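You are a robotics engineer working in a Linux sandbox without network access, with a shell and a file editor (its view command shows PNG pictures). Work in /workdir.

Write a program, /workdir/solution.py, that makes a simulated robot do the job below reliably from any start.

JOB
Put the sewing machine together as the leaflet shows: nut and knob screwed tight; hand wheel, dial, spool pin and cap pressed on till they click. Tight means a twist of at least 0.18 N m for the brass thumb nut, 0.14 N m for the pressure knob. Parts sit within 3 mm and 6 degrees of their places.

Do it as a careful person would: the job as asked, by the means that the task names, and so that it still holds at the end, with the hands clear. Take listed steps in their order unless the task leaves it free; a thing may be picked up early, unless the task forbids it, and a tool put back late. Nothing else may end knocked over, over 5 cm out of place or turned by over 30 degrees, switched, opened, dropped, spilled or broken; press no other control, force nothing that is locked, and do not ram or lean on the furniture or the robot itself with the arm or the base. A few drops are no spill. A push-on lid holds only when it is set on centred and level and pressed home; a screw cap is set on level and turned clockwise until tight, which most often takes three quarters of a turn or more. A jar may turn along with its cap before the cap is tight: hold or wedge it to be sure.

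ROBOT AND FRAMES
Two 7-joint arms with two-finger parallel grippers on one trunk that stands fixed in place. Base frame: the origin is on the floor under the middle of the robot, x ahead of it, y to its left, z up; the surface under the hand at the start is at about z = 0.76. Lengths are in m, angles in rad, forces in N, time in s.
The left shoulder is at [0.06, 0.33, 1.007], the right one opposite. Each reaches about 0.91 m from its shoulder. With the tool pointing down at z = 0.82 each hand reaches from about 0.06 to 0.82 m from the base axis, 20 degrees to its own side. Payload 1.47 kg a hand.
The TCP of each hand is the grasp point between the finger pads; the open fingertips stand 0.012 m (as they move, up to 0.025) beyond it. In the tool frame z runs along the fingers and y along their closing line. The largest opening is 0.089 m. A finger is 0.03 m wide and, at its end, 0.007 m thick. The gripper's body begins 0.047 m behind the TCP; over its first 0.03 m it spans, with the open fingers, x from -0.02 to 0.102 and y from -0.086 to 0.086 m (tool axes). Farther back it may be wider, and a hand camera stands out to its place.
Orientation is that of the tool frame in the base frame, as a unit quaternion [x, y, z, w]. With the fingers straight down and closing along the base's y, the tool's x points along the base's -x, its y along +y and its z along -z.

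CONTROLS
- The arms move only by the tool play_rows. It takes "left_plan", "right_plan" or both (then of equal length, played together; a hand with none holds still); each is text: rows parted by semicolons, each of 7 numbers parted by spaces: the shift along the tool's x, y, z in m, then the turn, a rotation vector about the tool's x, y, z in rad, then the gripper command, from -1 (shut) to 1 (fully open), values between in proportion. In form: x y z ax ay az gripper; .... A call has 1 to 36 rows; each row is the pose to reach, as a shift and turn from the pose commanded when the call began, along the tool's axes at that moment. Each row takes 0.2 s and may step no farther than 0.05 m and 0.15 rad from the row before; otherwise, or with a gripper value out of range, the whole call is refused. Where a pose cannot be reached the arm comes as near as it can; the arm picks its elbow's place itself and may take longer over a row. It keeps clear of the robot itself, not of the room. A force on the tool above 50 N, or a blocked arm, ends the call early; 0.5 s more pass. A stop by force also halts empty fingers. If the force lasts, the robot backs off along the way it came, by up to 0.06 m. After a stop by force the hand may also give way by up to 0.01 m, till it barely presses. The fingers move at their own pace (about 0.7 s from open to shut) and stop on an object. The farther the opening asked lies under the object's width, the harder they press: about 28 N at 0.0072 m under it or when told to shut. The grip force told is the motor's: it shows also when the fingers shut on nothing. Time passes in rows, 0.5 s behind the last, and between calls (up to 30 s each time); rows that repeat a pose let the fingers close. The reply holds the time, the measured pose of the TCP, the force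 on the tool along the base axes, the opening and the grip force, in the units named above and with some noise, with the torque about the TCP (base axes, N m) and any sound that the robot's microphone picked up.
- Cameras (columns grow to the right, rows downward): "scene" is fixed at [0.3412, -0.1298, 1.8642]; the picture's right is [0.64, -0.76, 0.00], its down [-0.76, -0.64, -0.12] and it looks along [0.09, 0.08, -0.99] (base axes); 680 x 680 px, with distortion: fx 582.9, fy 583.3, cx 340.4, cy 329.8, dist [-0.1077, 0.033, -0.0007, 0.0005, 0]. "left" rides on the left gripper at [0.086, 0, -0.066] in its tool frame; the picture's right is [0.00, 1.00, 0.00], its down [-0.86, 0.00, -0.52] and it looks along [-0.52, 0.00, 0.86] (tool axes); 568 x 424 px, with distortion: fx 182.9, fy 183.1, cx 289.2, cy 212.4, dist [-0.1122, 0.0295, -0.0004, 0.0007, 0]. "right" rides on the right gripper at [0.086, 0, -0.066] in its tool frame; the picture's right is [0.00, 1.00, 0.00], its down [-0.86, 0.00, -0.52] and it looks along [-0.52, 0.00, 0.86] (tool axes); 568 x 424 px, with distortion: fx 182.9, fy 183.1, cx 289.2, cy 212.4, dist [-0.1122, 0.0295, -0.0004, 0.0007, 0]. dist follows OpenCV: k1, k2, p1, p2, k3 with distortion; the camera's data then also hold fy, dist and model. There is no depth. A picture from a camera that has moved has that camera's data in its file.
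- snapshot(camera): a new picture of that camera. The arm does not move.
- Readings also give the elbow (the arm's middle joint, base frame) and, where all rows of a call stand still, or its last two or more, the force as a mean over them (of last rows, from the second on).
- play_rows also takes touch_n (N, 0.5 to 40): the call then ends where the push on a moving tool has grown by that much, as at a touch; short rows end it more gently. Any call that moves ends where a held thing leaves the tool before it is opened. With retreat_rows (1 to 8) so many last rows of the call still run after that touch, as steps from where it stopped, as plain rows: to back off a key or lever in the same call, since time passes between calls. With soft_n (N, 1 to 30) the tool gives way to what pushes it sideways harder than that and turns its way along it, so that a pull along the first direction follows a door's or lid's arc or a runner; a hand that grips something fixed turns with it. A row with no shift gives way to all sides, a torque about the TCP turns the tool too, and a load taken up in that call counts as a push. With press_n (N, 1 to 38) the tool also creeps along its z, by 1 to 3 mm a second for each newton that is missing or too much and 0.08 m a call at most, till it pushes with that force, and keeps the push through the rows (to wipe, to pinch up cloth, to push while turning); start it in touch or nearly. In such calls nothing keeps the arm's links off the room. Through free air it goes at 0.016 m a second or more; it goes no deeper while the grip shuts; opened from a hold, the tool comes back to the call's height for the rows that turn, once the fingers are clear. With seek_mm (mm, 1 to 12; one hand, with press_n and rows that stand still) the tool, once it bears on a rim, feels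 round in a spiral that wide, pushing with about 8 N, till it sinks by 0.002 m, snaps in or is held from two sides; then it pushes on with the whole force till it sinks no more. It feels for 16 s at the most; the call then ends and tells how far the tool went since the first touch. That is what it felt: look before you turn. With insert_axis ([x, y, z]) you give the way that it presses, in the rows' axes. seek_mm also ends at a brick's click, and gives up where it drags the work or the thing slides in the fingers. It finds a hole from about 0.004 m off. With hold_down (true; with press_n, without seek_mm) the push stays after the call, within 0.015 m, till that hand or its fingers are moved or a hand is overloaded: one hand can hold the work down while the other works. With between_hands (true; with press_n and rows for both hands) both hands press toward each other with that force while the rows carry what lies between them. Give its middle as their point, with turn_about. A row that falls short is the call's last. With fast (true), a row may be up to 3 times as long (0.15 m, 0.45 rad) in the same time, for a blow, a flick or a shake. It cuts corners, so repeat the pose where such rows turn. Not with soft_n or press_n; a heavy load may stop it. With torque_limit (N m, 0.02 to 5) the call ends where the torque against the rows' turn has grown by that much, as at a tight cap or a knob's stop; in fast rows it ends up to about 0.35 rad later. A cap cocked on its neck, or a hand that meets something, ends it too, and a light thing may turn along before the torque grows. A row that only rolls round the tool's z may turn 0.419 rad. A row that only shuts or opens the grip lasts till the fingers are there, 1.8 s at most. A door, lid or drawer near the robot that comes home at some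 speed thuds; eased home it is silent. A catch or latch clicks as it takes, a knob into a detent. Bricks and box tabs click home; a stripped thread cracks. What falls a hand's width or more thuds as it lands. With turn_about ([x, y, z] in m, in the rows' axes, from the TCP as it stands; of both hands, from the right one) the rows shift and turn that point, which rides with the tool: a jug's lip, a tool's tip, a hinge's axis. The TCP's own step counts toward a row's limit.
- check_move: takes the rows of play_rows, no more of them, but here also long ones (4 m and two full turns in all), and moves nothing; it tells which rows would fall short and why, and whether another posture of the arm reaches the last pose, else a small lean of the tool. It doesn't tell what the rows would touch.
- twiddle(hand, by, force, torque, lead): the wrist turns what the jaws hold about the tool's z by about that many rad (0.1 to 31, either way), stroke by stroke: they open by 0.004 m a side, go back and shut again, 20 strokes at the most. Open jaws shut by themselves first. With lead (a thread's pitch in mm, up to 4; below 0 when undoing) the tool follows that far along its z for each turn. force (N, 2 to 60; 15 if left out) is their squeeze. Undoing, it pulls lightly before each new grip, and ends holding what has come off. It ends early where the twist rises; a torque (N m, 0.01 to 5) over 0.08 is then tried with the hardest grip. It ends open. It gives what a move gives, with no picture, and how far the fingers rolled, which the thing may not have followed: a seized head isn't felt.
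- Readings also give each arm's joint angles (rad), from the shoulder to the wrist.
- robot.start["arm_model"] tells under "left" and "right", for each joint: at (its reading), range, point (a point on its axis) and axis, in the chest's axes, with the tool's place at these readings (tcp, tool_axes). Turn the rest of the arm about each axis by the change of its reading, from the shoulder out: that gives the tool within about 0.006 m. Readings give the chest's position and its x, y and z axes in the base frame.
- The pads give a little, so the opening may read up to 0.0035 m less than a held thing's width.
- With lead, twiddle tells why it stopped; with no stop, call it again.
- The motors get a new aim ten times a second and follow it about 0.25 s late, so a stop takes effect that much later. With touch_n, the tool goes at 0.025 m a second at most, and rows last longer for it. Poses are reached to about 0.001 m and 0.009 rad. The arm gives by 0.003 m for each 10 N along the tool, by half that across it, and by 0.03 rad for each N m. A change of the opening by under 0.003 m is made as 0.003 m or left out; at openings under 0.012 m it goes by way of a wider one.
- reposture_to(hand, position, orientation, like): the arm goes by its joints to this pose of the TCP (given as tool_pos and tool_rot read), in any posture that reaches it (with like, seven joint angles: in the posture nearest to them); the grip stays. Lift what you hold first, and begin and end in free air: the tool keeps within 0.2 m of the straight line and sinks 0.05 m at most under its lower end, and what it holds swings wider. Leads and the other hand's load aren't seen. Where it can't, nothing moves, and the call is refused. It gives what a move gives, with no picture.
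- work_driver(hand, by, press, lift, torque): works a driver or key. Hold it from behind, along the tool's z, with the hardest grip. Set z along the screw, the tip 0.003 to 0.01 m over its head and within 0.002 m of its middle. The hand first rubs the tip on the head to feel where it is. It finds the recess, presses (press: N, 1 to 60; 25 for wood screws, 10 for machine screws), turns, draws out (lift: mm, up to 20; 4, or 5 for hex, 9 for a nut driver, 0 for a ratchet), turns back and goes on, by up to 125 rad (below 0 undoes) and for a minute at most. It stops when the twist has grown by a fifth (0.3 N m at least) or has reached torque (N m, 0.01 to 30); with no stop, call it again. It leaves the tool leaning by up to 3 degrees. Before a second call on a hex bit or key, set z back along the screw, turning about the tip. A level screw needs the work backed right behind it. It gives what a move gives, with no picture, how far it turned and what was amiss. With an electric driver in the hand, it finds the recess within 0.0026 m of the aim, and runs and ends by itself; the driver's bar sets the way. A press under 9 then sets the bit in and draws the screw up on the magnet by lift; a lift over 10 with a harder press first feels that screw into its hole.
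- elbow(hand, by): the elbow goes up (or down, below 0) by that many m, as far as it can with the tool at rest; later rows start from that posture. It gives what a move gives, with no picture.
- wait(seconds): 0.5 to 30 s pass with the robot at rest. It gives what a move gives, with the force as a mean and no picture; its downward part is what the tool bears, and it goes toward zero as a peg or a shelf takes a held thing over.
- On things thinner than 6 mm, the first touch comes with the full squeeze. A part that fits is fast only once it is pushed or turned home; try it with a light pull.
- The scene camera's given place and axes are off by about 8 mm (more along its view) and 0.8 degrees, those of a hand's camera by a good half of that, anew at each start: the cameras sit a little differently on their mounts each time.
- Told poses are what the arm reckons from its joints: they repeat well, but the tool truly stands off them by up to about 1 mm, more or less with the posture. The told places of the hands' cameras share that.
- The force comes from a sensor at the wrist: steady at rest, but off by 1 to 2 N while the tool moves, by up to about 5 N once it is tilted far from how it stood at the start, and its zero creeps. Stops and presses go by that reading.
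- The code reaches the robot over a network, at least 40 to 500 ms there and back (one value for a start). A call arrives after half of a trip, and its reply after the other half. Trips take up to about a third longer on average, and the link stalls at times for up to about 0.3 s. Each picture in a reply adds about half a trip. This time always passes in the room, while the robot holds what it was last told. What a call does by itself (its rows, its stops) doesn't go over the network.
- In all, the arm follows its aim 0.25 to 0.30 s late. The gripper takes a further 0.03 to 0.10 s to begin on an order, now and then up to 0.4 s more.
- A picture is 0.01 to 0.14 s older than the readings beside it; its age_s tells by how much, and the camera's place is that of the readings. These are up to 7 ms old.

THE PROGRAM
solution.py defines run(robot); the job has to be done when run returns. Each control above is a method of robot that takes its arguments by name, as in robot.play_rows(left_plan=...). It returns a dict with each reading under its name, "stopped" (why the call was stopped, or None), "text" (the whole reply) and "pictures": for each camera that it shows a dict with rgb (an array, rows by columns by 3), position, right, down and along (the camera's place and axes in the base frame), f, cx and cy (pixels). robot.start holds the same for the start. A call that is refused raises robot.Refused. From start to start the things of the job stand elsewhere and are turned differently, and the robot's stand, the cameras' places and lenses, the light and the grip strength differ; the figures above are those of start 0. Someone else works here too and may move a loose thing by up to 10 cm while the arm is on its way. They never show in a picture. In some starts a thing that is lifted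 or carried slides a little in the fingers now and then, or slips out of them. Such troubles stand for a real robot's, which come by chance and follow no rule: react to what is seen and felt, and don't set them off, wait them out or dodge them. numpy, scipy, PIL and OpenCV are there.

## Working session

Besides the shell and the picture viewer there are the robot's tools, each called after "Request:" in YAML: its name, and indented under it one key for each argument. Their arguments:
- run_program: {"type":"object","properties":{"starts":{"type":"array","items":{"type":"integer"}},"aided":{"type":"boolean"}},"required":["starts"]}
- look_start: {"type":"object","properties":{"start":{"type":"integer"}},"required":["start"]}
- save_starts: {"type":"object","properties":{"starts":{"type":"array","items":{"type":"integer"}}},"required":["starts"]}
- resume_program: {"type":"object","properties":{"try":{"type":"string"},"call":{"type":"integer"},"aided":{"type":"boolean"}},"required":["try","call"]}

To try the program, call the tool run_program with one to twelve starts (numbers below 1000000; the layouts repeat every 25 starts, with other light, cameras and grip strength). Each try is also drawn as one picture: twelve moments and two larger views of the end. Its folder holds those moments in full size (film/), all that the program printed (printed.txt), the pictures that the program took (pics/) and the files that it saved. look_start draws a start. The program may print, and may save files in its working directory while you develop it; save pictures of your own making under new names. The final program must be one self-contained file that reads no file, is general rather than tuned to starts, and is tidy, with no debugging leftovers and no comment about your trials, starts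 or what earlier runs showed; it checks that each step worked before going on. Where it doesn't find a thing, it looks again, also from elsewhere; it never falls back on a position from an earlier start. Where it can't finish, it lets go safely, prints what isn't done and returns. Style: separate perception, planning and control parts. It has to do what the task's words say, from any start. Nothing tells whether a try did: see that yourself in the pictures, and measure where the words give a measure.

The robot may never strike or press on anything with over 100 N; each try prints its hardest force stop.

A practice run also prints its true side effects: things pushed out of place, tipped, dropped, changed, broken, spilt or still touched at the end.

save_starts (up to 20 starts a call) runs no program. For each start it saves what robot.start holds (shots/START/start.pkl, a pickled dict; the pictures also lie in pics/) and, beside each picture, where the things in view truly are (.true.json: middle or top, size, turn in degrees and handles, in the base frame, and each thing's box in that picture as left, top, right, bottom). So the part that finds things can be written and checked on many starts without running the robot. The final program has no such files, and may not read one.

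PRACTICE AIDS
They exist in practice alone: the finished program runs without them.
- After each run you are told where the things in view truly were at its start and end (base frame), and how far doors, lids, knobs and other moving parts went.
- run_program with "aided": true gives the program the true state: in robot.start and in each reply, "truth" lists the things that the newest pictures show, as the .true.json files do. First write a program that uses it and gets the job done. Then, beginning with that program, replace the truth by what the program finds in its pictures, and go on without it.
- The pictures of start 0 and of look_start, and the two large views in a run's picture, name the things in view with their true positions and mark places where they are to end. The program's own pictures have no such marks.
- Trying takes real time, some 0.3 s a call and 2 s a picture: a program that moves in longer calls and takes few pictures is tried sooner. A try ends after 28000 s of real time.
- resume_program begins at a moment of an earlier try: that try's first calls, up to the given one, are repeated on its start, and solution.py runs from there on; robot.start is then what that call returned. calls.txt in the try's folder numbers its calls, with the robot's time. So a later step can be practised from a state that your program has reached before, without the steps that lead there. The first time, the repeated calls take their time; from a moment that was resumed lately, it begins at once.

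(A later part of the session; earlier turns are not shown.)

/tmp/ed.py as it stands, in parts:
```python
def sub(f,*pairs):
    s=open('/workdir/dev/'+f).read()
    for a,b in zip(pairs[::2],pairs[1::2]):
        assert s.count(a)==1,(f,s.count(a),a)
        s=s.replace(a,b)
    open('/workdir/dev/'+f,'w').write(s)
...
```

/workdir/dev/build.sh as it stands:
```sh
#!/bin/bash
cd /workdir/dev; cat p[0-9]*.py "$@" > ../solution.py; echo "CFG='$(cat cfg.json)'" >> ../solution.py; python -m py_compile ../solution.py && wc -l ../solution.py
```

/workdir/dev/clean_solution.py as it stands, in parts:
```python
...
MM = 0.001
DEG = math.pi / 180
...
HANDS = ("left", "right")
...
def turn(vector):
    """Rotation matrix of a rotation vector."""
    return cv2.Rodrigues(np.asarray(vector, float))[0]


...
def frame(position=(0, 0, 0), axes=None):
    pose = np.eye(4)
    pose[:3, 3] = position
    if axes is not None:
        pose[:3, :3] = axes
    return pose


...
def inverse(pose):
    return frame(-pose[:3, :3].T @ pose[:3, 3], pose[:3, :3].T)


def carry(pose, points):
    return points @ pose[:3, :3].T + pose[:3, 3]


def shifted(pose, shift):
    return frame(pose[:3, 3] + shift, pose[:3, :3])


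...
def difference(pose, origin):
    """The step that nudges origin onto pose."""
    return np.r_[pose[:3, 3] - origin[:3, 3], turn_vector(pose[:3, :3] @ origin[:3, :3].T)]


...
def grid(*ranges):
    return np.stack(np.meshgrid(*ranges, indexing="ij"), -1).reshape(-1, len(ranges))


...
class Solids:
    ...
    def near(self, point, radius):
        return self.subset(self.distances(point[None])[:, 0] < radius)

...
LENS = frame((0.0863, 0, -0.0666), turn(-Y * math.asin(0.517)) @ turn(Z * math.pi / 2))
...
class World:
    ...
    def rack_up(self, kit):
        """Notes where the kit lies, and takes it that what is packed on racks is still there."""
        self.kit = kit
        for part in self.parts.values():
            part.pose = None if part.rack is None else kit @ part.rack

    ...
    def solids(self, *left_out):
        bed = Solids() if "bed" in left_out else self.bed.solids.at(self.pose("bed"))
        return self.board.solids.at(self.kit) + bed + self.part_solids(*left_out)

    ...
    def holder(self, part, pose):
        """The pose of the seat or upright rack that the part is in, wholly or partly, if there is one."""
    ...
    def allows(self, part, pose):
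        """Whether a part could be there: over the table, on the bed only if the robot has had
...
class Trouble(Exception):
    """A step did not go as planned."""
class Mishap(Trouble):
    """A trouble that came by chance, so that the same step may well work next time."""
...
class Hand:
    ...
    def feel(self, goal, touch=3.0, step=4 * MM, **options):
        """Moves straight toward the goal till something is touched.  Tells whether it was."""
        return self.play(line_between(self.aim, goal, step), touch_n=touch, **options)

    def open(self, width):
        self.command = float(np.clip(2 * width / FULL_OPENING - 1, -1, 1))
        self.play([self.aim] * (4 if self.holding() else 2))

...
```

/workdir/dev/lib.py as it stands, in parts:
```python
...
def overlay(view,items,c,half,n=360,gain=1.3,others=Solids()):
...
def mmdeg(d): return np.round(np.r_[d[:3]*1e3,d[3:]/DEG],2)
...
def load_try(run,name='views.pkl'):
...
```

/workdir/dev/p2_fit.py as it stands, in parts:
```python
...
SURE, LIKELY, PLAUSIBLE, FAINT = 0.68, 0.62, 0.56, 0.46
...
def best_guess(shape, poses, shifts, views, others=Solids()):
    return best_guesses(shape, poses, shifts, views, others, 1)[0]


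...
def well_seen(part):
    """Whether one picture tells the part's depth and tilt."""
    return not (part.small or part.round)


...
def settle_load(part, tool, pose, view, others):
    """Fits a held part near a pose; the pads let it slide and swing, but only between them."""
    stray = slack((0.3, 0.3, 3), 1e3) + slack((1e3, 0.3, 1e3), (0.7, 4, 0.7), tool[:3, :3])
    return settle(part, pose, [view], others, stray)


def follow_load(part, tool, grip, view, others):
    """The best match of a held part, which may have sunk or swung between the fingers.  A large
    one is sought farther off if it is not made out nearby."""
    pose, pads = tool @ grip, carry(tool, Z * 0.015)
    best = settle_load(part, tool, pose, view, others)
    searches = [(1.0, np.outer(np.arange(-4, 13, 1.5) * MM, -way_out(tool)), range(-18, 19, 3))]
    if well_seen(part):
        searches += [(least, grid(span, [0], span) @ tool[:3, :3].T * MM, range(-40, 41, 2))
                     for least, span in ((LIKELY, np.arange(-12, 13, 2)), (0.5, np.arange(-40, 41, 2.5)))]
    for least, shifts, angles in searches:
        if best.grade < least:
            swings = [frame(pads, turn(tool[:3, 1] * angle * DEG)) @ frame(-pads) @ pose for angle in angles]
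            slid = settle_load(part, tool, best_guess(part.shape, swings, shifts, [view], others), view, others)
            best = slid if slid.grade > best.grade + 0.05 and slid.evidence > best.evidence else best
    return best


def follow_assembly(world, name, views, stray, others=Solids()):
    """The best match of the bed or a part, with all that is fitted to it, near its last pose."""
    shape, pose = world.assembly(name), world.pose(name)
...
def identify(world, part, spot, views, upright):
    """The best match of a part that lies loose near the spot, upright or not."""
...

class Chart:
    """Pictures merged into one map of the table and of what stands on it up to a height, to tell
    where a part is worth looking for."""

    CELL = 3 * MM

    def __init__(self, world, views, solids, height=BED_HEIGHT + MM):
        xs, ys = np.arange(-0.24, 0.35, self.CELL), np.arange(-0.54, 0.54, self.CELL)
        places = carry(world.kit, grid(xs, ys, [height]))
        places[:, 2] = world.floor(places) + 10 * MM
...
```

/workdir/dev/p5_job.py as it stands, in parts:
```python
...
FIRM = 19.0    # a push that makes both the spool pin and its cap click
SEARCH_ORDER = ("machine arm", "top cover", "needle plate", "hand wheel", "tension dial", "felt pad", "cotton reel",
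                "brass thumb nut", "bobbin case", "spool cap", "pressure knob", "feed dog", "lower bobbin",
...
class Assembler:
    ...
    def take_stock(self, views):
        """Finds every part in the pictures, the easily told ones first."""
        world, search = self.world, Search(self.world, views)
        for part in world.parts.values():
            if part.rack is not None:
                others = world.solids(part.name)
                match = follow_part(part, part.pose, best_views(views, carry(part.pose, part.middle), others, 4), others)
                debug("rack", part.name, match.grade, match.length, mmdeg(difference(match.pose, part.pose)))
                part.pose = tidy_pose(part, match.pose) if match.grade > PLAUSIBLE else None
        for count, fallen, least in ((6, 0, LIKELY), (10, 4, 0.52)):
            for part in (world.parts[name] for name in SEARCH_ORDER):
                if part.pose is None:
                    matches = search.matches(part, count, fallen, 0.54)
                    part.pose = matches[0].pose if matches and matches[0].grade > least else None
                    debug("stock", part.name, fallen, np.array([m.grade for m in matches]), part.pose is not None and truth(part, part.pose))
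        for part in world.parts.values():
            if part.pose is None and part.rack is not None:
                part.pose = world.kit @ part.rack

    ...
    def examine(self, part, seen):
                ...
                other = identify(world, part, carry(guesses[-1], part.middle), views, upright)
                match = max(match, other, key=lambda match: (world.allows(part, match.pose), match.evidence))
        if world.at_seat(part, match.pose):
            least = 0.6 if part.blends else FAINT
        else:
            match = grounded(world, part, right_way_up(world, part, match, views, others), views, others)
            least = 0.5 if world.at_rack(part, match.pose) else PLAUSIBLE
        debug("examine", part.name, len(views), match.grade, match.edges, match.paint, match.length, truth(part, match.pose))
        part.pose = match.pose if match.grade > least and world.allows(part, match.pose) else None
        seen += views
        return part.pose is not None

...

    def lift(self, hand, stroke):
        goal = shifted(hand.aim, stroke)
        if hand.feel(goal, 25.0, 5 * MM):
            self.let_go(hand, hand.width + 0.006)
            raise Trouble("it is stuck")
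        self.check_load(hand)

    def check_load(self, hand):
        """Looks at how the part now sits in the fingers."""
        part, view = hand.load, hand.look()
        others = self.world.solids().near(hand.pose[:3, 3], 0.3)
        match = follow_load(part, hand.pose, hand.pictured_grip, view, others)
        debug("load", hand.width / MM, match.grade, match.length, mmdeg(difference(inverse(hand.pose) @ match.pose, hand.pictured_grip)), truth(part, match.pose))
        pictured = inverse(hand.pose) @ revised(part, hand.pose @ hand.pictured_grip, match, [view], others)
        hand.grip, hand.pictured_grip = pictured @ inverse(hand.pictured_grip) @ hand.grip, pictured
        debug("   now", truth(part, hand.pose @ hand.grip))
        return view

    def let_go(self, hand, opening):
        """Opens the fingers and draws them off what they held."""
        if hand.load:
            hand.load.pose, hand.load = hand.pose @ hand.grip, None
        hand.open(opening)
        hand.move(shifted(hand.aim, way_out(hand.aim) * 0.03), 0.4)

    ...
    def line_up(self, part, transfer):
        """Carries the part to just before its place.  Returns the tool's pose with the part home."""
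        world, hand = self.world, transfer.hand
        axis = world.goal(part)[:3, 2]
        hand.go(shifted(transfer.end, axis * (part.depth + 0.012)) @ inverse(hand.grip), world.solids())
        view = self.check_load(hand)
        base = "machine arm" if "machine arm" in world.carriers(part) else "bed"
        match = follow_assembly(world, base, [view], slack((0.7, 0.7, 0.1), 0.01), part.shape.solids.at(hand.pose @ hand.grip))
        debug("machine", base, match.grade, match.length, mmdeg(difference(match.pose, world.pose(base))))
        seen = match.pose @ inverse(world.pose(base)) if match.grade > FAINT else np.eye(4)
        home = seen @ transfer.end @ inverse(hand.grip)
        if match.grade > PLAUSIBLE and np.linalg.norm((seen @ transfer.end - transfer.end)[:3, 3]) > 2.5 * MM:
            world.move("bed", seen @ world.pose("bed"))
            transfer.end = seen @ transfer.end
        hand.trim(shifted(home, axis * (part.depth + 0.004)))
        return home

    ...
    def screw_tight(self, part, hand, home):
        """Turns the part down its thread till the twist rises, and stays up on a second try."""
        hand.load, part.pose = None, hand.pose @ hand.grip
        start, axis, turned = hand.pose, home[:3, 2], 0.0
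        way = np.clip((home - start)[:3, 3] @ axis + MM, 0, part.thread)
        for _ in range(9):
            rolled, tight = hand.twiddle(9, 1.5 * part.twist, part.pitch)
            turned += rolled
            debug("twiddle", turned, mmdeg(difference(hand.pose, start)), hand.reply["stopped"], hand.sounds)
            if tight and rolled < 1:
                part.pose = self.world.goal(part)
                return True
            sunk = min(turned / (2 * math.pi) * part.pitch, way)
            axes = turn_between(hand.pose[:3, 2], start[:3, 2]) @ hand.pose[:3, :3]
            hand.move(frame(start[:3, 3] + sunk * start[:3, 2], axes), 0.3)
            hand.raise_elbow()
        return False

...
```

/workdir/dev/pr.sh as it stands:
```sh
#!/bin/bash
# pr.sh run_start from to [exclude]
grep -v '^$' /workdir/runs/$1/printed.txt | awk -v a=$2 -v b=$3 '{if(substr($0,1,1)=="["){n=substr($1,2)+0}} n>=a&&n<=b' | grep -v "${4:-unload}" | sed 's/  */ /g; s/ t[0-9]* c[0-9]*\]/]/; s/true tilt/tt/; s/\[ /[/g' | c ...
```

View /tmp/s1.png

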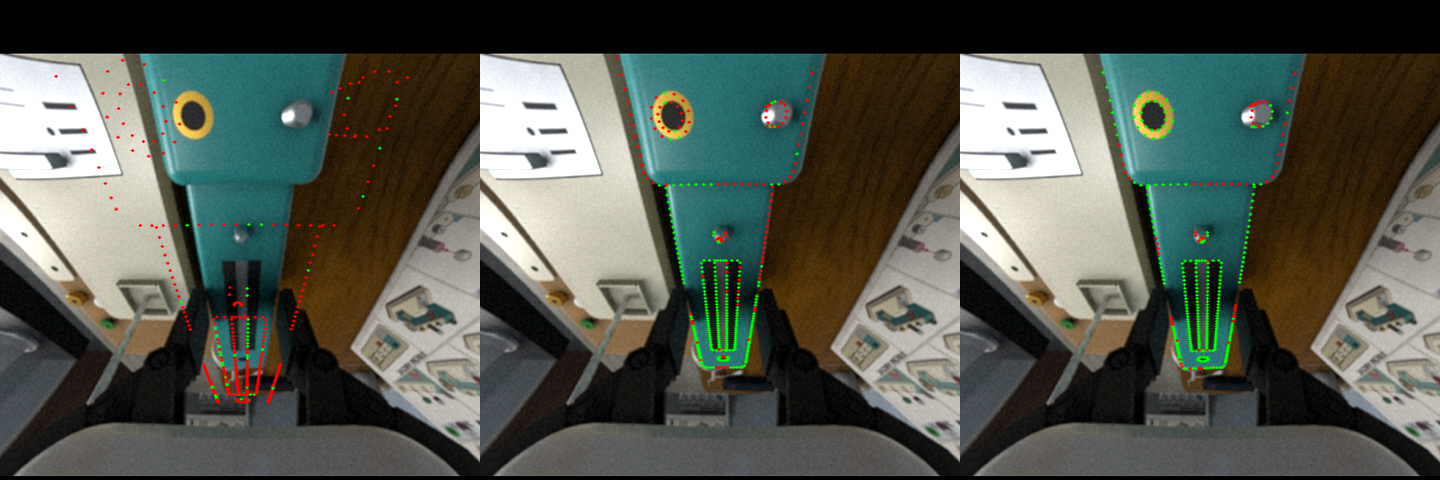

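View /tmp/s2.png

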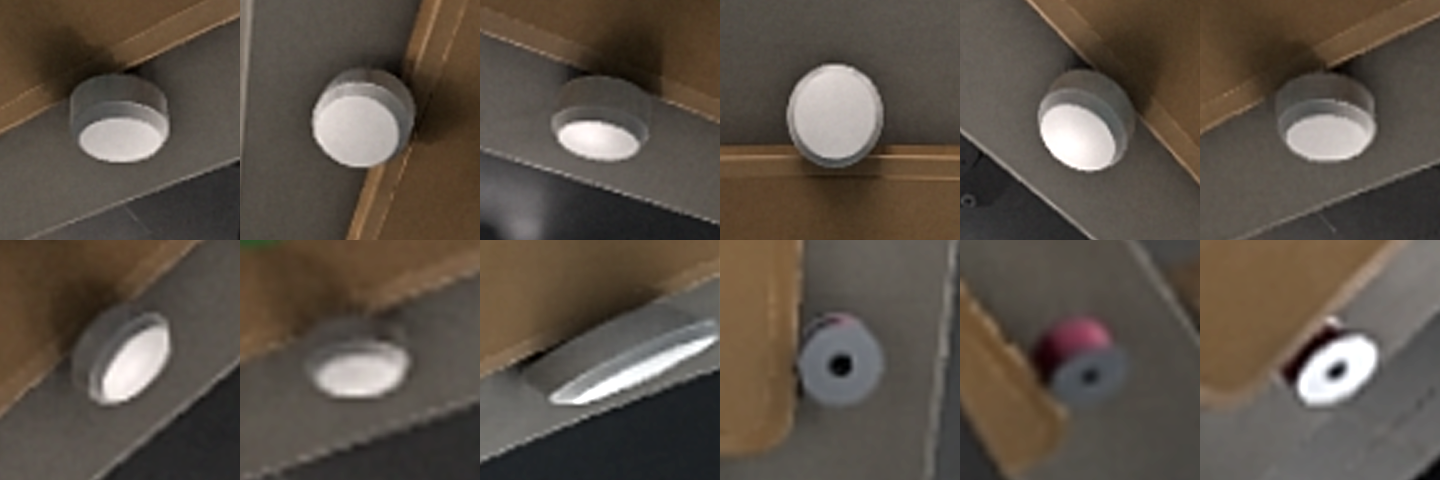

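```bash
cd /workdir/dev; export OMP_NUM_THREADS=1; grep -n "^def best_guesses" -B1 -A36 p2_fit.py; sed -n 196,215p p1_kit.py; python - <<'EOF'
import glob,re
n=0
for d in sorted(glob.glob('/workdir/runs/029_*')+glob.glob('/workdir/runs/034_*')):
    out=[]
    for l in open(d+'/printed.txt',errors='ignore'):
        m=re.search(r'\] examine (\D*) \d+ ([\d.]+) .* at \[\s*([-\d. ]+)\]',l)
        if m and float(m.group(2))<.68 and float(m.group(3).split()[2])<785: out.append(f"E:{m.group(1)} {m.group(2)}")
        m=re.search(r'\] stock (\D*) \d \[([\d.]+).*at',l)
        if m and float(m.group(2))<.68: out.append(f"S:{m.group(1)} {m.group(2)}")
    print(d[-9:],out[:8])
EOF
```

```text
270-
271:def best_guesses(shape, poses, shifts, views, others, count, hasty=False):
272-    """Those of the poses, each with that of the shifts, for which there is the most evidence."""
273-    evidence = np.array([sweep(shape, pose, shifts, views, others, hasty) for pose in poses])
274-    return [shifted(poses[i], shifts[evidence[i].argmax()]) for i in np.argsort(-evidence.max(1))[:count]]
275-
276-
277-def best_guess(shape, poses, shifts, views, others=Solids()):
278-    return best_guesses(shape, poses, shifts, views, others, 1)[0]
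279-
280-
281-class Match:
282-    """How well the pictures bear out a shape at a pose."""
283-
284-    def __init__(self, shape, pose, views, others=Solids()):
285-        self.pose = pose
286-        found = length = painted = area = 1e-9
287-        for trace in traces_of(shape, pose, views, others, 2):
288-            found += trace.weight @ trace.misses(trace.pixels, 0.7)[1]
289-            length += trace.weight.sum()
290-            points, layers, areas = visible_skin(shape, pose, trace.view, others)
291-            painted += look_up(trace.view, carry(pose, points), layers) @ areas
292-            area += areas.sum()
293-        self.length = length
294-        self.edges, self.paint = found / (length + 1), painted / (area + 1)
295-        self.evidence = found - 0.4 * length + SKIN_WEIGHT * (painted - 0.4 * area)
296-        self.grade = 0.65 * (found + 10) / (length + 40) + 0.35 * min(self.paint, self.edges + 0.32)
297-
298-
299-def find_kit(world, views):
300-    """Where the kit roughly lies, by the colours of the board, the bed and the racked arm."""
301-    arm = world.parts["machine arm"]
302-    shape = Shape(10).joined(world.board, np.eye(4)).joined(world.bed, np.eye(4)).joined(arm.shape, arm.rack)
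303-    up = np.flatnonzero(shape.skin[:, 5] > 0.9)
304-    chosen = np.concatenate([np.random.default_rng(0).choice(up[shape.paints[up] == paint], count)
305-                             for paint, count in (("cream", 50), ("hole", 15), ("teal", 35), ("wood", 40))])
306-    points = shape.skin[chosen, :3]
307-    layers = np.array([DIRECTIONS + list(PAINTS).index(paint) for paint in shape.paints[chosen]])
    def __init__(self, name, shape, grips, carrier, seat, depth, rack=None, spins=24, flips=False,
                 clicks=False, twist=0.0, thread=(0.0, 0.0), balance=None, blends=False):
        self.name, self.shape, self.grips = name, shape, grips
        self.carrier, self.seat, self.depth, self.rack = carrier, seat, depth * MM, rack
        self.clicks, self.twist, self.flips, self.round = clicks, twist, flips, spins > 2
        self.blends = blends
        self.pitch, self.thread = np.array(thread) * MM
        self.hull = shape.hull()
        self.middle = (self.hull.min(0) + self.hull.max(0)) / 2
        self.radius = np.linalg.norm(self.hull - self.middle, axis=1).max()
        self.balance = self.middle if balance is None else np.array(balance) * MM
        self.spins = np.array([frame(axes=turn(Z * 2 * math.pi * i / spins)) for i in range(spins)])
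        girth = np.linalg.norm(self.hull[:, :2], axis=1)
        body = self.hull[girth > 0.7 * girth.max(), 2]
        self.flip = frame((body.min() + body.max()) * Z, turn(Y * math.pi))
        self.small = self.radius < 0.04
        self.stands = self.hull[:, 2].min() > -MM and self.radius < 0.1
        self.on_post = self.round and self.stands and carrier not in ("bed", "bobbin case")
        self.delicate = carrier == "spool pin"
        self.pivots = self.radius > 0.055
_start201 ['S:needle plate 0.67', 'S:cotton reel 0.67', 'S:pressure knob 0.59', 'S:feed dog 0.59', 'S:winder bobbin 0.6', 'E:pressure knob 0.63', 'E:winder bobbin 0.64']
_start204 ['S:pressure knob 0.67', 'S:feed dog 0.62', 'E:feed dog 0.65', 'E:pressure knob 0.66']
_start208 ['S:pressure knob 0.64', 'S:feed dog 0.56', 'E:feed dog 0.65']
_start216 ['S:cotton reel 0.67', 'S:pressure knob 0.65', 'S:feed dog 0.61', 'E:pressure knob 0.65', 'E:pressure knob 0.65']
_start219 ['S:feed dog 0.65', 'E:winder bobbin 0.12']
_start220 ['S:brass thumb nut 0.67', 'S:feed dog 0.66']
start1010 ['S:cotton reel 0.66', 'S:pressure knob 0.64', 'S:brass thumb nut 0.58', 'S:bobbin case 0.61', 'E:feed dog 0.67']
start1013 ['S:brass thumb nut 0.67', 'S:feed dog 0.6', 'E:feed dog 0.67']
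start1014 ['S:bobbin case 0.66', 'S:spool cap 0.59', 'S:feed dog 0.65', 'E:feed dog 0.65', 'E:winder bobbin 0.56', 'E:winder bobbin 0.55', 'E:winder bobbin 0.57', 'E:winder bobbin 0.58']
start1015 ['S:feed dog 0.55', 'E:feed dog 0.67']
start1017 ['S:feed dog 0.63', 'S:bobbin case 0.65', 'E:pressure knob 0.66']
start1018 ['S:feed dog 0.64', 'E:feed dog 0.67', 'E:winder bobbin 0.67']
start1021 ['S:lower bobbin 0.66', 'S:feed dog 0.56', 'E:brass thumb nut 0.22']
start1022 ['S:pressure knob 0.66', 'E:pressure knob 0.65']
start1023 ['S:bobbin case 0.62', 'S:feed dog 0.63', 'E:feed dog 0.67', 'E:pressure knob 0.64']
start1024 ['S:brass thumb nut 0.67', 'S:pressure knob 0.66', 'S:bobbin case 0.62', 'S:feed dog 0.61', 'E:feed dog 0.66', 'E:pressure knob 0.65']
```

```bash
cd /workdir/dev; export OMP_NUM_THREADS=1; grep -n "^def sweep" -A24 p2_fit.py; cat > /tmp/a1.py <<'EOF'
exec(open('/workdir/dev/lib.py').read())
def debug(*a): pass
def truth(*a): return ''
a,_=load_try('034_start1010','state_218.pkl'); _,V=load_try('034_start1010')
w=a.world; part=w.parts['machine arm']; v=V[233]; v0=V[231]; h=a.hands[0]
for x in (v,v0): x.camera=h.camera
tool=h.camera.base@v.told@inverse(LENS)
pose=tool@v.grip; part.pose=None; pads=carry(tool,Z*.015)
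others=w.solids().near(tool[:3,3],0.3)
for sink,span,angles in ((0,np.arange(-40,41,2.5),range(-40,41,2)),(16,np.arange(-12,13,2),range(-40,41,2)),(24,np.arange(-12,13,2),range(-40,41,2)),(32,np.arange(-12,13,2),range(-40,41,2)),(40,np.arange(-12,13,2),range(-40,41,2))):
    t=time.time()
    shifts=grid(span,[0],span)@tool[:3,:3].T*MM
    swings=[frame(pads,turn(tool[:3,1]*an*DEG))@frame(-pads)@shifted(pose,-Z*sink*MM) for an in angles]
    g=best_guess(part.shape,swings,shifts,[v],others); m=settle_load(part,tool,g,v,others)
    print(sink,mmdeg(difference(g,pose)),round(m.grade,2),round(m.evidence),mmdeg(difference(m.pose,pose)),round(time.time()-t,1))
print(settle_load(part,tool,pose,v,others).evidence)
EOF
python /tmp/a1.py
```

```text
256:def sweep(shape, pose, shifts, views, others=Solids(), hasty=False):
257-    """The evidence for the shape at the pose with each of the shifts."""
258-    evidence = np.zeros(len(shifts))
259-    for view in views:
260-        points, layers, weights = visible_skin(shape, pose, view, others, 16 if hasty else 60)
261-        trace = Trace(shape, pose, view, others, stride=1 + hasty * len(shape.edges) // 60)
262-        keep = slice(None, None, 1 + len(trace.points) // 90)
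263-        angles = np.arctan2(trace.normal[keep, 1], trace.normal[keep, 0])
264-        points = np.r_[points, trace.points[keep]]
265-        layers = np.r_[layers, np.round(angles / math.pi * DIRECTIONS).astype(int) % DIRECTIONS]
266-        weights = np.r_[weights * SKIN_WEIGHT * (1 + 2 * hasty), trace.weight[keep] * keep.step]
267-        evidence += (look_up(view, carry(pose, points) + shifts[:, None], layers) - 0.4) @ weights
268-    return evidence
269-
270-
271-def best_guesses(shape, poses, shifts, views, others, count, hasty=False):
272-    """Those of the poses, each with that of the shifts, for which there is the most evidence."""
273-    evidence = np.array([sweep(shape, pose, shifts, views, others, hasty) for pose in poses])
274-    return [shifted(poses[i], shifts[evidence[i].argmax()]) for i in np.argsort(-evidence.max(1))[:count]]
275-
276-
277-def best_guess(shape, poses, shifts, views, others=Solids()):
278-    return best_guesses(shape, poses, shifts, views, others, 1)[0]
279-
280-
0 [  0.12  22.42 -57.55  16.    -0.09  -0.  ] 0.25 822 [  0.09  21.93 -56.92  15.84  -0.02   0.07] 1.1
16 [  0.3   56.02 -51.36  24.    -0.13  -0.  ] 0.24 1100 [  0.35  56.06 -51.25  23.93  -0.07   0.06] 0.6
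24 [  0.38  70.76 -60.32  28.    -0.15  -0.  ] 0.26 1493 [  0.36  70.65 -60.55  27.97  -0.08   0.08] 0.6
32 [  0.44  83.12 -63.6   32.    -0.17  -0.  ] 0.24 1032 [  0.46  83.14 -63.77  32.04   0.01   0.28] 0.6
40 [  0.43  81.15 -71.57  32.    -0.17  -0.  ] 0.25 1213 [  0.46  81.35 -72.    32.1    0.05   0.3 ] 0.6
709.1842717269608
```

```bash
cd /workdir/dev; export OMP_NUM_THREADS=1; cat /tmp/ed.py; cat > /tmp/e18.py <<'EOF'
exec(open('/tmp/ed.py').read())
sub('p2_fit.py','''            best = slid if slid.grade > best.grade + 0.05 and slid.evidence > best.evidence else best
    return best
''','''            best = slid if slid.grade > best.grade + 0.05 and slid.evidence > best.evidence else best
    if well_seen(part) and best.grade < PLAUSIBLE:
        sunk = [settle_load(part, tool, shifted(pose, -Z * depth * MM), view, others) for depth in range(3, 40, 2)]
        best = max([best] + sunk, key=lambda match: match.grade)
    return best
''')
sub('p2_fit.py','''class Chart:
''','''def true_owner(world, part, match, views):
    """Small parts look alike.  Returns the loose part that a weak match really shows, with its own match."""
    spot, owner, best = carry(match.pose, part.middle), part, match
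    if not part.small or match.grade > LIKELY + 0.02 or world.holder(part, match.pose) is not None:
        return owner, best
    rivals = [other for other in world.parts.values() if not other.fitted and other.shape is not part.shape
              and other.small and 0.7 < other.radius / part.radius < 1.4]
    for rival in sorted(rivals, key=lambda rival: rival.pose is not None):
        for upright in (True, False):
            other = identify(world, rival, spot, views, upright)
            debug("rival", part.name, match.grade, rival.name, upright, other.grade)
            there = np.linalg.norm(carry(other.pose, rival.middle) - spot) < 0.5 * part.radius
            if there and other.grade > max(match.grade + 0.08, best.grade + 0.01, LIKELY) and world.allows(rival, other.pose):
                owner, best = rival, other
            if not 0.4 < other.grade < SURE:
                break
    return owner, best


class Chart:
''')
sub('p5_job.py','''                if part.pose is None:
                    matches = search.matches(part, count, fallen, 0.54)
                    part.pose = matches[0].pose if matches and matches[0].grade > least else None
''','''                if part.pose is None:
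                    matches = search.matches(part, count, fallen, 0.54)
                    if matches and matches[0].grade > least:
                        owner, match = true_owner(world, part, matches[0], views)
                        owner.pose = match.pose
''')
sub('p5_job.py','''        part.pose = match.pose if match.grade > least and world.allows(part, match.pose) else None
        seen += views
''','''        part.pose = None
        if match.grade > least and world.allows(part, match.pose):
            owner, match = true_owner(world, part, match, views)
            owner.pose = match.pose
        seen += views
''')
sub('p5_job.py','''    def lift(self, hand, stroke):
        goal = shifted(hand.aim, stroke)
        if hand.feel(goal, 25.0, 5 * MM):
            self.let_go(hand, hand.width + 0.006)
            raise Trouble("it is stuck")
        self.check_load(hand)

    def check_load(self, hand):
        """Looks at how the part now sits in the fingers."""
''','''    def lift(self, hand, stroke):
        """Takes the gripped part up; a large one that slides in the fingers is put back."""
        part, start, grip, pads = hand.load, hand.aim, hand.grip, Z * 0.015
        if hand.feel(shifted(start, stroke), 25.0, 5 * MM):
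            self.let_go(hand, hand.width + 0.006)
            raise Trouble("it is stuck")
        _, grade = self.check_load(hand)
        if well_seen(part) and (grade < 0.4 or np.linalg.norm(carry(hand.grip @ inverse(grip), pads) - pads) > 0.01):
            hand.feel(start, 4.0, 2 * MM)
            self.let_go(hand, hand.width + 0.008)
            part.pose = start @ grip
            raise Mishap("it slid in the fingers")

    def check_load(self, hand):
        """Looks at how the part now sits in the fingers.  Returns the picture, and how well the
        part was made out in it."""
''')
sub('p5_job.py','''        debug("   now", truth(part, hand.pose @ hand.grip))
        return view
''','''        debug("   now", truth(part, hand.pose @ hand.grip))
        return view, match.grade
''')
sub('p5_job.py','        view = self.check_load(hand)\n        base','        view, _ = self.check_load(hand)\n        base')
EOF
python /tmp/e18.py; cat > /tmp/a3.py <<'EOF'
exec(open('/workdir/dev/lib.py').read())
def debug(*a): print(*[np.round(x,2) if isinstance(x,(float,np.ndarray)) else x for x in a])
def truth(p,pose): return np.round(carry(pose,p.middle)*1e3,1)
if sys.argv[1]=='a':
    a,_=load_try('034_start1010','state_218.pkl'); _,V=load_try('034_start1010')
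    w=a.world; part=w.parts['machine arm']; v=V[233]; h=a.hands[0]; v.camera=h.camera
    tool=h.camera.base@v.told@inverse(LENS); part.pose=None
    t=time.time(); m=follow_load(part,tool,v.grip,v,w.solids().near(tool[:3,3],0.3)); print(m.grade,mmdeg(difference(m.pose,tool@v.grip)),time.time()-t)
    import re
    for d in sorted(glob.glob('/workdir/runs/0[23][0-9]_*')):
        part=None
        try: L=open(d+'/printed.txt',errors='ignore').read().split('\n')
        except: continue
        for l in L:
            m=re.search(r'===== (.*)',l)
            if m: part=m.group(1)
            m=re.search(r'^\[(\d+).*\] load ([\d.]+) ([\d.]+) ',l)
            if m and part in('needle plate','machine arm','top cover') and float(m.group(3))<.56: print(d[-14:],part,l[:90])
    print([ (p.name,round(p.radius*1e3),p.small,well_seen(p)) for p in w.parts.values()])
else:
  for run,st in (('034_start1014','state_55.pkl'),):
    a,n=load_try(run,st); _,V=load_try(run)
    for v in V.values(): v.camera=a.hands[HANDS.index(v.side)].camera
    a.world.rack_up(a.world.kit); t=time.time()
    a.take_stock([v for k,v in V.items() if k<=n]); print(time.time()-t)
    for p in a.world.parts.values(): print(p.name,p.pose is not None and truth(p,p.pose))
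EOF
python /tmp/a3.py a > /tmp/o_a.txt & python /tmp/a3.py b | grep -v "^rack"; wait; cat /tmp/o_a.txt
```

```text
def sub(f,*pairs):
    s=open('/workdir/dev/'+f).read()
    for a,b in zip(pairs[::2],pairs[1::2]):
        assert s.count(a)==1,(f,s.count(a),a)
        s=s.replace(a,b)
    open('/workdir/dev/'+f,'w').write(s)
def swap(f,start,end,new):
    s=open('/workdir/dev/'+f).read()
    assert s.count(start)==1,(f,s.count(start),start)
    i=s.index(start); j=s.index(end,i+1) if end else len(s)
    open('/workdir/dev/'+f,'w').write(s[:i]+new+s[j:])
stock top cover 0 [0.8] [434.1  47.5 790.8]
stock needle plate 0 [0.69] [753.3 363.7 772.7]
stock cotton reel 0 [0.32 0.21 0.19 0.17 0.14 0.13] False
stock brass thumb nut 0 [0.74] [548.3 -85.5 776.3]
stock bobbin case 0 [0.66 0.37] [704.8 502.4 764. ]
stock spool cap 0 [0.58 0.58 0.47 0.35 0.31] False
stock pressure knob 0 [0.74] [547.1 311.9 777.3]
stock feed dog 0 [0.42 0.29 0.29 0.26 0.23] False
stock lower bobbin 0 [0.52 0.4  0.24 0.24] False
stock winder bobbin 0 [0.52 0.4  0.24 0.24] False
stock cotton reel 4 [0.74 0.22 0.21 0.19 0.15 0.14 0.14 0.14 0.13] [ 525.9 -271.7  772.2]
stock spool cap 4 [0.75 0.58 0.47 0.37 0.31 0.26 0.2 ] [376.3 -97.5 770.9]
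stock feed dog 4 [0.65 0.32 0.29 0.29 0.26 0.26 0.25 0.23] [635.2 458.2 770.2]
stock lower bobbin 4 [0.76 0.4  0.33 0.33] [374.5 413.8 766. ]
stock winder bobbin 4 [0.78 0.48 0.4  0.39 0.33 0.33 0.29 0.28] [377.7 279.7 770.8]
97.76916694641113
bobbin case [704.8 502.4 764. ]
feed dog [635.2 458.2 770.2]
lower bobbin [374.5 413.8 766. ]
needle plate [753.3 363.7 772.7]
machine arm [687.8  97.5 835.3]
top cover [434.1  47.5 790.8]
brass thumb nut [548.3 -85.5 776.3]
pressure knob [547.1 311.9 777.3]
needle bar [665.5 378.8 835.8]
spool pin [ 664.9 -186.7  805.2]
tension dial [425.9 299.3 783.7]
hand wheel [ 665.8 -118.8  805.5]
winder bobbin [377.7 279.7 770.8]
felt pad [ 430.5 -101.2  779.2]
cotton reel [ 525.9 -271.7  772.2]
spool cap [376.3 -97.5 770.9]
0.7024103550057098 [ -0.11   1.04 -33.04  -0.09   0.02  -0.08] 2.596794366836548
ns/020_start82 machine arm [243 t559 c144] load 44.0 0.5 722.32 [ 1.1 -0.  -1.8 -0.1  1.2 -0.4] at [ 517.2  -50.4 102
ns/020_start82 machine arm [255 t593 c145] load 44.0 0.1 712.57 [ 0.1  0.  -1.   0.1  0.2 -0.2] at [ 516.8  -50.6 102
s/023_start125 needle plate [200 t823 c1411] load 58.9 0.52 218.18 [-0.2 -0.   0.3  0.1 -0.6 -0.4] at [425.1 198.3 837
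s/023_start125 top cover [458 t1510 c1652] load 39.1 0.53 520.8 [ 0.1 -0.1  0.2  0.1 -1.2  0.6] at [ 364.8 -321.3  
s/023_start127 needle plate [84 t237 c106] load 10.4 0.54 465.89 [-2.3  0.5 14.1  1.5 -4.2  0.4] at [593.4 -14.4 813.7
s/023_start142 machine arm [171 t392 c171] load 43.9 0.17 694.1 [-0.1 -0.1 -0.4 -0.1 -0.2  0.1] at [ 516.6   48.4 102
s/023_start142 machine arm [226 t457 c172] load 43.9 0.18 691.01 [-0.4 -0.1 -1.3 -0.4 -0.5  0.3] at [ 515.7   48.  10
s/023_start148 needle plate [96 t297 c151] load 58.9 0.44 294.61 [-0.2  0.  -0.1 -0.1  0.5  0. ] at [494.7 259.4 828.2
s/023_start148 machine arm [209 t689 c1202] load 44.1 0.08 0.0 [ 0. -0. -0.  0.  0.  0.] at [694.8 245.4 831.7] tilt 
s/023_start148 machine arm [211 t698 c1205] load 44.1 0.08 0.0 [ 0.  0.  0. -0. -0. -0.] at [494.7 259.4 860.3] tilt 
/034_start1010 machine arm [233 t668 c428] load 44.0 0.22 838.56 [-0.6 -0.  -0.7 -0.6 -0.3  0.6] at [688.4  -4.5 864.
[('bobbin case', 17, np.True_, False), ('feed dog', 18, np.True_, False), ('lower bobbin', 12, np.True_, False), ('needle plate', 54, np.False_, True), ('machine arm', 128, np.False_, True), ('top cover', 85, np.False_, True), ('brass thumb nut', 15, np.True_, False), ('pressure knob', 15, np.True_, False), ('needle bar', 63, np.False_, False), ('spool pin', 33, np.True_, False), ('tension dial', 20, np.True_, False), ('hand wheel', 38, np.True_, False), ('winder bobbin', 12, np.True_, False), ('felt pad', 14, np.True_, False), ('cotton reel', 24, np.True_, False), ('spool cap', 13, np.True_, False)]
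```

```bash
cd /workdir/dev; export OMP_NUM_THREADS=1; cat > /tmp/a4.py <<'EOF'
exec(open('/workdir/dev/lib.py').read())
def debug(*a): print(*[np.round(x,2) if isinstance(x,(float,np.ndarray)) else x for x in a])
def truth(p,pose): return np.round(carry(pose,p.middle)*1e3,1)
if sys.argv[1]=='a':
    ims=[]
    for run,ns in (('020_start82',(243,255)),('023_start142',(171,226))):
        try: a,V=load_try(run)
        except Exception as e: print(run,e); continue
        w=a.world; part=w.parts['machine arm']
        for p in w.parts.values(): p.pose=None
        for n in ns:
            v=V[n]; tool=v.camera.base@v.told@inverse(LENS)
            m=follow_load(part,tool,v.grip,v,w.solids().near(tool[:3,3],0.3)); print(run,n,m.grade,mmdeg(difference(m.pose,tool@v.grip)))
            ims.append(overlay(v,[(part.shape,m.pose)],carry(tool@v.grip,np.array([0,.12,.11])),.12,400))
    cv2.imwrite('/tmp/s1.png',np.hstack(ims)[...,::-1])
else:
    a,_=load_try('034_start1014','state_55.pkl'); _,V=load_try('034_start1014'); w=a.world
    for v in V.values(): v.camera=a.hands[HANDS.index(v.side)].camera
    cap,bob=w.parts['spool cap'],w.parts['winder bobbin']; cap.pose=None
    for p,spot,vs in ((cap,[.374,.414,.766],[v for n,v in V.items() if n<=55]),(bob,[.3752,-.0966,.770],[v for n,v in V.items() if 706<=n<=712]),(w.parts['feed dog'],[.6352,.4582,.770],[v for n,v in V.items() if n<=55])):
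        p.pose=None; m=identify(w,p,np.array(spot),vs,False); m.grade=min(m.grade,.6); t=time.time(); o,b=true_owner(w,p,m,vs); print('=>',p.name,m.grade,o.name,b.grade,time.time()-t)
EOF
python /tmp/a4.py a > /tmp/o_a.txt 2>&1 & python /tmp/a4.py b; wait; cat /tmp/o_a.txt; ./pr.sh 020_start82 236 275 XXXX 150
```

```text
rival spool cap 0.59 winder bobbin True 0.76
rival spool cap 0.59 bobbin case True 0.36
rival spool cap 0.59 feed dog True 0.32
rival spool cap 0.59 lower bobbin True 0.76
rival spool cap 0.59 brass thumb nut True 0.3
rival spool cap 0.59 pressure knob True 0.38
rival spool cap 0.59 felt pad True 0.28
=> spool cap 0.5930710771824927 winder bobbin 0.7586645462416529 3.7124204635620117
rival winder bobbin 0.56 spool cap True 0.57
rival winder bobbin 0.56 spool cap False 0.83
rival winder bobbin 0.56 brass thumb nut True 0.23
rival winder bobbin 0.56 pressure knob True 0.34
rival winder bobbin 0.56 felt pad True 0.26
=> winder bobbin 0.5603338400529763 spool cap 0.8318477820040626 5.253030300140381
rival feed dog 0.6 spool cap True 0.21
rival feed dog 0.6 bobbin case True 0.19
rival feed dog 0.6 brass thumb nut True 0.44
rival feed dog 0.6 brass thumb nut False 0.5
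rival feed dog 0.6 pressure knob True 0.22
rival feed dog 0.6 tension dial True 0.2
rival feed dog 0.6 felt pad True 0.18
rival feed dog 0.6 cotton reel True 0.14
=> feed dog 0.6 feed dog 0.6 4.22031831741333
020_start82 243 0.4996819271355237 [ 0.03 -1.14  1.78 -1.16  0.07  0.4 ]
020_start82 255 0.14966010797399382 [ -0.4  -41.23  20.14 -32.71  -0.1   -0.68]
023_start142 171 0.4281247453906039 [ -0.08  -0.78 -33.03  -0.72   0.31  -0.04]
023_start142 226 0.4267762968877729 [ -0.12  -0.8  -34.03  -0.79   0.29  -0.11]
[236] felt True 123.49 [-0.7 0.4 123.5 0.2 -0.3 -0.1] [0. 0.8 -4.3]
[237] seek [-0.1 7.8 115.3 -2. -0.2 -0.3] [0.04 3.4 1.64] stopped in row 12 (right hand): it sank and bears again, or is held from two sides; the comm
[238] felt True 114.59 [0.3 8.3 114.6 -2.3 -0.1 -0.4] [-0.5 1.9 -3.6]
[239] seek [-2.2 10.1 112.1 -3.2 -0.8 -0.3] [0.28 0.68 3.5 ] None
[240] felt True 112.49 [-2.4 9.9 112.5 -3.2 -0.8 -0.3] [3.5 -0.7 -0.7]
[243] load 44.0 0.5 722.32 [1.1 -0. -1.8 -0.1 1.2 -0.4] at [517.2 -50.4 1027.1] tilt 1.0 ERR [-1.8 1.6 0.1] tt 4
[243] now at [517.2 -50.4 1027.1] tilt 1.0 ERR [-1.8 1.6 0.1] tt 4
[243] machine bed 0.26 48.55 [-14.1 -15. -0. 0. -0. -6. ]
[246] felt True 135.58 [0.5 0.2 135.6 -0.2 -0. 0.1] [-0.2 0.2 -4.2]
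[247] felt True 134.18 [0.2 -0.2 134.2 -0.4 -0.2 0.1] [0.1 0. -4.2]
[248] felt True 133.78 [0.2 -0.4 133.8 -0. 0.1 0.1] [-0.3 0.1 -4. ]
[249] seek [1.1 -6.9 67.6 -8.9 0.3 -0.4] [-0.21 0.27 -1.13] None
[250] felt True 67.08 [0.3 -7. 67.1 -9. 0.5 -0.7] [-0.3 -2.4 -1.9]
[251] seek [-0.2 -27.1 35.4 -14.4 0.1 -0.2] [-0.38 -3.21 0.95] stopped in row 12 (right hand): it sank and bears again, or is held from two sides; the
[252] felt True 35.28 [-0.1 -27.4 35.3 -14.2 0.3 -0.2] [0.2 -0.1 -2. ]
[255] load 44.0 0.1 712.57 [0.1 0. -1. 0.1 0.2 -0.2] at [516.8 -50.6 1026.9] tilt 0.4 ERR [-2.2 4.4 -4.1] tt 27
[255] now at [517.3 -50.8 1026.3] tilt 0.2 ERR [-1.7 4.2 -4.7] tt 27
[255] machine bed 0.16 0.0 [0. 0. 0. 0. 0. 0.]
[258] felt True 97.02 [-0.5 -1.1 97. -0.5 -0. 0.1] [0.3 -2.4 -4. ]
[259] felt True 94.92 [-0.9 -1. 94.9 -1. -0.2 -0.2] [-0.2 -3. -3. ]
[260] felt True 94.82 [-0.4 -1.7 94.8 -0.7 -0.5 -0.4] [-0.3 -2.2 -3.7]
[261] seek [-0.8 -27.4 39.5 -7.8 -0.6 -0.6] [-0.29 -2.93 -0.85] None
[262] felt True 37.02 [-1.1 -29.4 37. -7.7 -0.5 -0.5] [0.3 -2.3 -3.2]
[263] felt True 37.22 [-1.6 -29.1 37.2 -7.7 -0.5 -0.4] [0.4 -2.4 -2.8]
[264] seek [-2.1 -33.2 31.7 -7.7 -0.4 0.2] [-0.45 -3.72 1.52] stopped in row 12 (right hand): it sank and bears again, or is held from two sides; the 
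[265] felt True 31.62 [-1.9 -33.5 31.6 -7.6 -0.4 0.1] [0. -0.4 -1.8]
[266] TROUBLE machine arm it would not go in
[268] load 44.0 0.78 744.04 [1.7 0.1 -0.7 0.1 0.4 0.5] at [639.6 -52.4 859.5] tilt 0.6 ERR [-1.4 0.6 0.5] tt 1
[268] now at [639.6 -52.4 859.5] tilt 0.6 ERR [-1.4 0.6 0.5] tt 1
```

View /tmp/s1.png

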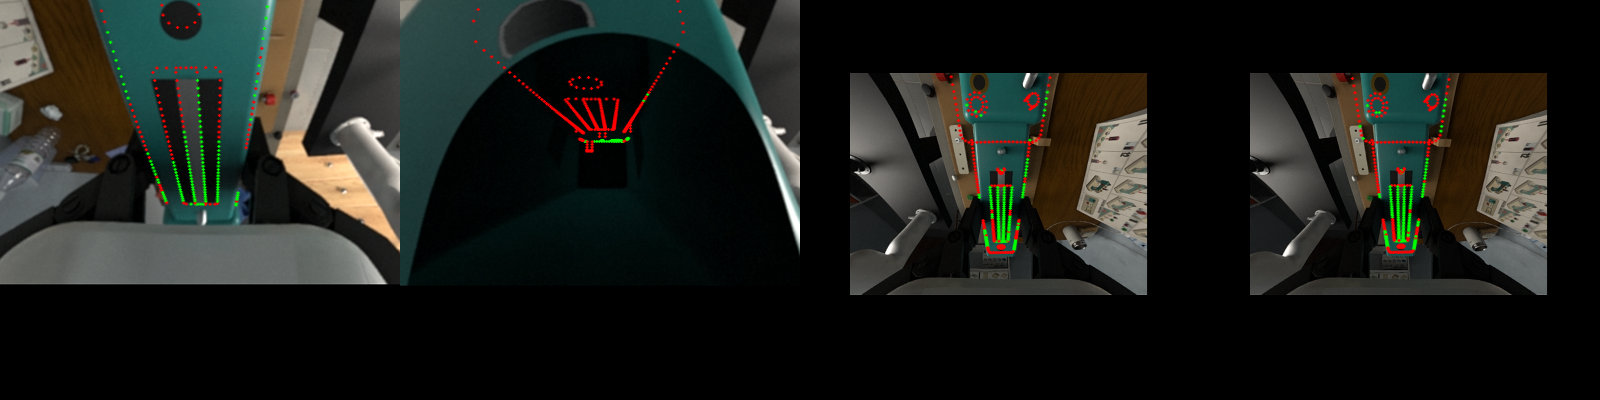

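```bash
cd /workdir/dev; echo '{"until":"top cover","state":"034_start1010/state_218.pkl"}' > cfg.json; ./build.sh q_dev.py
```

```text
3070 ../solution.py
```

Request:
resume_program:
  try: "034_start1010"
  call: 218

```text
start 1010: the program ran to its end; ended at 837 s after 92 calls; force stops 0; side effects: none; picture: runs/035_start1010/film.png
truly, at the start (base frame, m): feed dog middle [0.363, 0.115, 0.768], turned -63.0 degrees; bobbin case middle [0.415, 0.252, 0.773], turned -137.0 degrees; pink bobbin middle [0.674, 0.322, 0.775], turned 43.0 degrees; pink bobbin middle [0.382, 0.35, 0.766], turned 159.0 degrees; needle plate middle [0.655, 0.195, 0.785], turned -90.0 degrees; machine arm middle [0.688, -0.001, 0.834], turned -90.0 degrees; top cover middle [0.43, 0.002, 0.79], turned -90.0 degrees; needle bar middle [0.665, 0.28, 0.836], turned -90.0 degrees; felt pad middle [0.43, -0.2, 0.779], turned -90.0 degrees; pink cotton reel middle [0.567, -0.318, 0.789], turned -127.0 degrees; brass thumb nut middle [0.409, -0.13, 0.776], turned -171.0 degrees; pressure knob middle [0.521, 0.185, 0.777], turned -112.0 degrees; hand wheel middle [0.666, -0.217, 0.805], turned -180.0 degrees; tension dial middle [0.425, 0.2, 0.783], turned -90.0 degrees; spool pin middle [0.665, -0.285, 0.805], turned -90.0 degrees; spool cap middle [0.451, -0.138, 0.775], turned -169.0 degrees
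truly, at the end (base frame, m): pink bobbin middle [0.382, 0.35, 0.766], turned 159.0 degrees; needle plate middle [0.546, 0.086, 0.813], turned -90.0 degrees; machine arm middle [0.569, -0.001, 0.874], turned -90.0 degrees; top cover middle [0.567, -0.024, 0.937], turned -90.0 degrees; needle bar middle [0.665, 0.28, 0.836], turned -90.0 degrees; felt pad middle [0.43, -0.2, 0.779], turned -90.0 degrees; pink cotton reel middle [0.567, -0.318, 0.789], turned -127.0 degrees; brass thumb nut middle [0.409, -0.13, 0.776], turned -171.0 degrees; pressure knob middle [0.521, 0.185, 0.777], turned -113.0 degrees; hand wheel middle [0.666, -0.217, 0.805], turned -180.0 degrees; tension dial middle [0.425, 0.2, 0.783], turned -90.0 degrees; spool pin middle [0.665, -0.285, 0.805], turned -90.0 degrees; spool cap middle [0.451, -0.138, 0.775], turned -169.0 degrees
```

```bash
cd /workdir/dev; ./pr.sh 035_start1010 218 700 "unload\|  now\|misplacement" 150 | head -90; echo '{"until":null,"state":"034_start1014/state_697.pkl"}' > cfg.json; ./build.sh q_dev.py
```

```text
[218] ===== machine arm
[222] examine machine arm 2 0.75 0.79 0.92 1951.07 at [688. -2.9 830.1] tilt 0.4
[222] plan left True False 2.7 [0. 78.19 104.48] [-5.89 -5.89 -89.86]
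[226] hover 0.72 1009.34 [-0.7 0.2 0.2 0.1 0. -0.1] at [687.5 -2.9 830.4] tilt 0.4
[230] shut 44.0 44.4 [0.93 0.29 0.14] [0.2 0.1 -0.2 0. 0.1 -0. ] 28.1
[231] gripped 0.61 798.85 [-0.2 -0.1 0.3 -0. 0. -0.1] at [687.6 -2.9 830.6] tilt 0.4
[233] load 44.0 0.72 947.18 [4.3 0. 32.5 0.2 0.2 -0.2] at [687.6 -3.2 830.7] tilt 0.2
[236] TROUBLE machine arm it slid in the fingers
Setback with the machine arm: it slid in the fingers.
[236] == checkpoint recovered
[243] examine machine arm 3 0.72 0.72 0.95 2904.33 at [688. -3.2 830.4] tilt 0.3
[243] plan left True False 2.63 [0. 78.19 104.48] [-5.89 -5.89 -89.86]
[247] hover 0.73 1010.57 [-0.5 -0.1 0. 0.1 0. -0.2] at [687.8 -3.3 830.6] tilt 0.3
[251] shut 44.0 44.4 [0.66 0.09 0.05] [0.1 0.6 -0. 0.3 0. 0.1] 27.7
[252] gripped 0.64 814.97 [-0.3 0.3 0.2 0.1 0.1 -0. ] at [687.8 -3.2 830.9] tilt 0.4
[254] load 44.0 0.62 815.23 [-0.1 0. -0.1 -0. -0. 0. ] at [687.6 -3.5 860.8] tilt 0.4
[256] load 44.0 0.63 814.77 [0.1 -0.1 0. 0. 0. 0.1] at [567.5 -2.9 1022.7] tilt 0.3
[256] machine bed 0.16 0.0 [0. 0. 0. 0. 0. 0.]
[260] felt True 124.27 [0.3 -0.1 124.3 -0.1 -0.1 -0.1] [0.1 0.2 -4. ]
[261] felt True 124.17 [0.5 0.1 124.2 -0.1 -0.1 -0.1] [0.2 0. -3.8]
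[264] load 44.0 0.61 818.02 [-0.4 -0.2 -0.3 0.1 -0.3 0.1] at [568. -2.9 1021.8] tilt 0.3
[264] machine bed 0.16 0.0 [0. 0. 0. 0. 0. 0.]
[268] felt True 124.11 [-0. -0.4 124.1 0.4 0.1 0.3] [0.1 0.2 -5. ]
[270] felt True 6.21 [0.3 -0.2 6.2 0.2 0.2 0.1] [0. 0.1 -5.1]
[271] felt True -0.39 [0.1 -0.4 -0.4 0.1 0.1 0.2] [0. 0.4 -3. ]
[271] seated [0.1 -0.4 -0.4 0.1 0.1 0.2] [0. 0.4 -3. ]
[278] refresh bed 0.78 1318.15 [-0.2 0.2 0. 0. 0. 0.1] False
[280] examine machine arm 3 0.72 0.72 0.95 2953.84 at [567.9 -2.7 869.7] tilt 0.8
[280] == checkpoint machine arm
[280] ===== top cover
[287] examine top cover 3 0.74 0.74 0.99 1812.23 at [431.1 -0.1 786.8] tilt 1.6
[287] plan left True False 0.9 [0. 60. 26.65] [-0. -0. -90.]
[291] hover 0.79 510.5 [-0.1 0.2 0.1 0.1 -0. -0.1] at [431. 0.1 787.1] tilt 1.6
[295] shut 38.1 38.2 [0.49 0.39 -0.17] [0. 0.7 -0.2 0.2 0.2 -0.2] 28.0
[296] gripped 0.73 464.68 [0.1 0.1 0. -0.1 -1. 0. ] at [430.9 0.1 787. ] tilt 0.6
[298] load 38.1 0.7 461.8 [-0. 0. 0.1 -0.6 -0. 0. ] at [430.8 -0.3 817.4] tilt 0.0
[300] load 38.1 0.65 465.01 [-0. 0.1 -0. 0. -0.1 -0. ] at [568.1 -25.3 968.7] tilt 0.7
[300] machine machine arm 0.61 258.86 [0.2 0. -0. -0. -0. -0. ]
[303] felt True 0.12 [0.4 -0.1 0.1 0.1 0.1 0. ] [0.3 0.1 -0.2]
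[303] seated [0.4 -0.1 0.1 0.1 0.1 0. ] [0.3 0.1 -0.2]
[309] refresh bed 0.67 2005.67 [0.2 -0.2 0. 0. 0. -0.3] False
[309] refresh machine arm 0.59 843.2 [1.2 0.2 -0. 0.2 -0.9 -0.2] at [568.4 -3. 870. ] tilt 1.2
[309] swing 1.26
[309] examine top cover 2 0.76 0.77 0.99 1282.79 at [567.9 -26.2 933.7] tilt 0.7
[309] == checkpoint top cover
 
3070 ../solution.py
```

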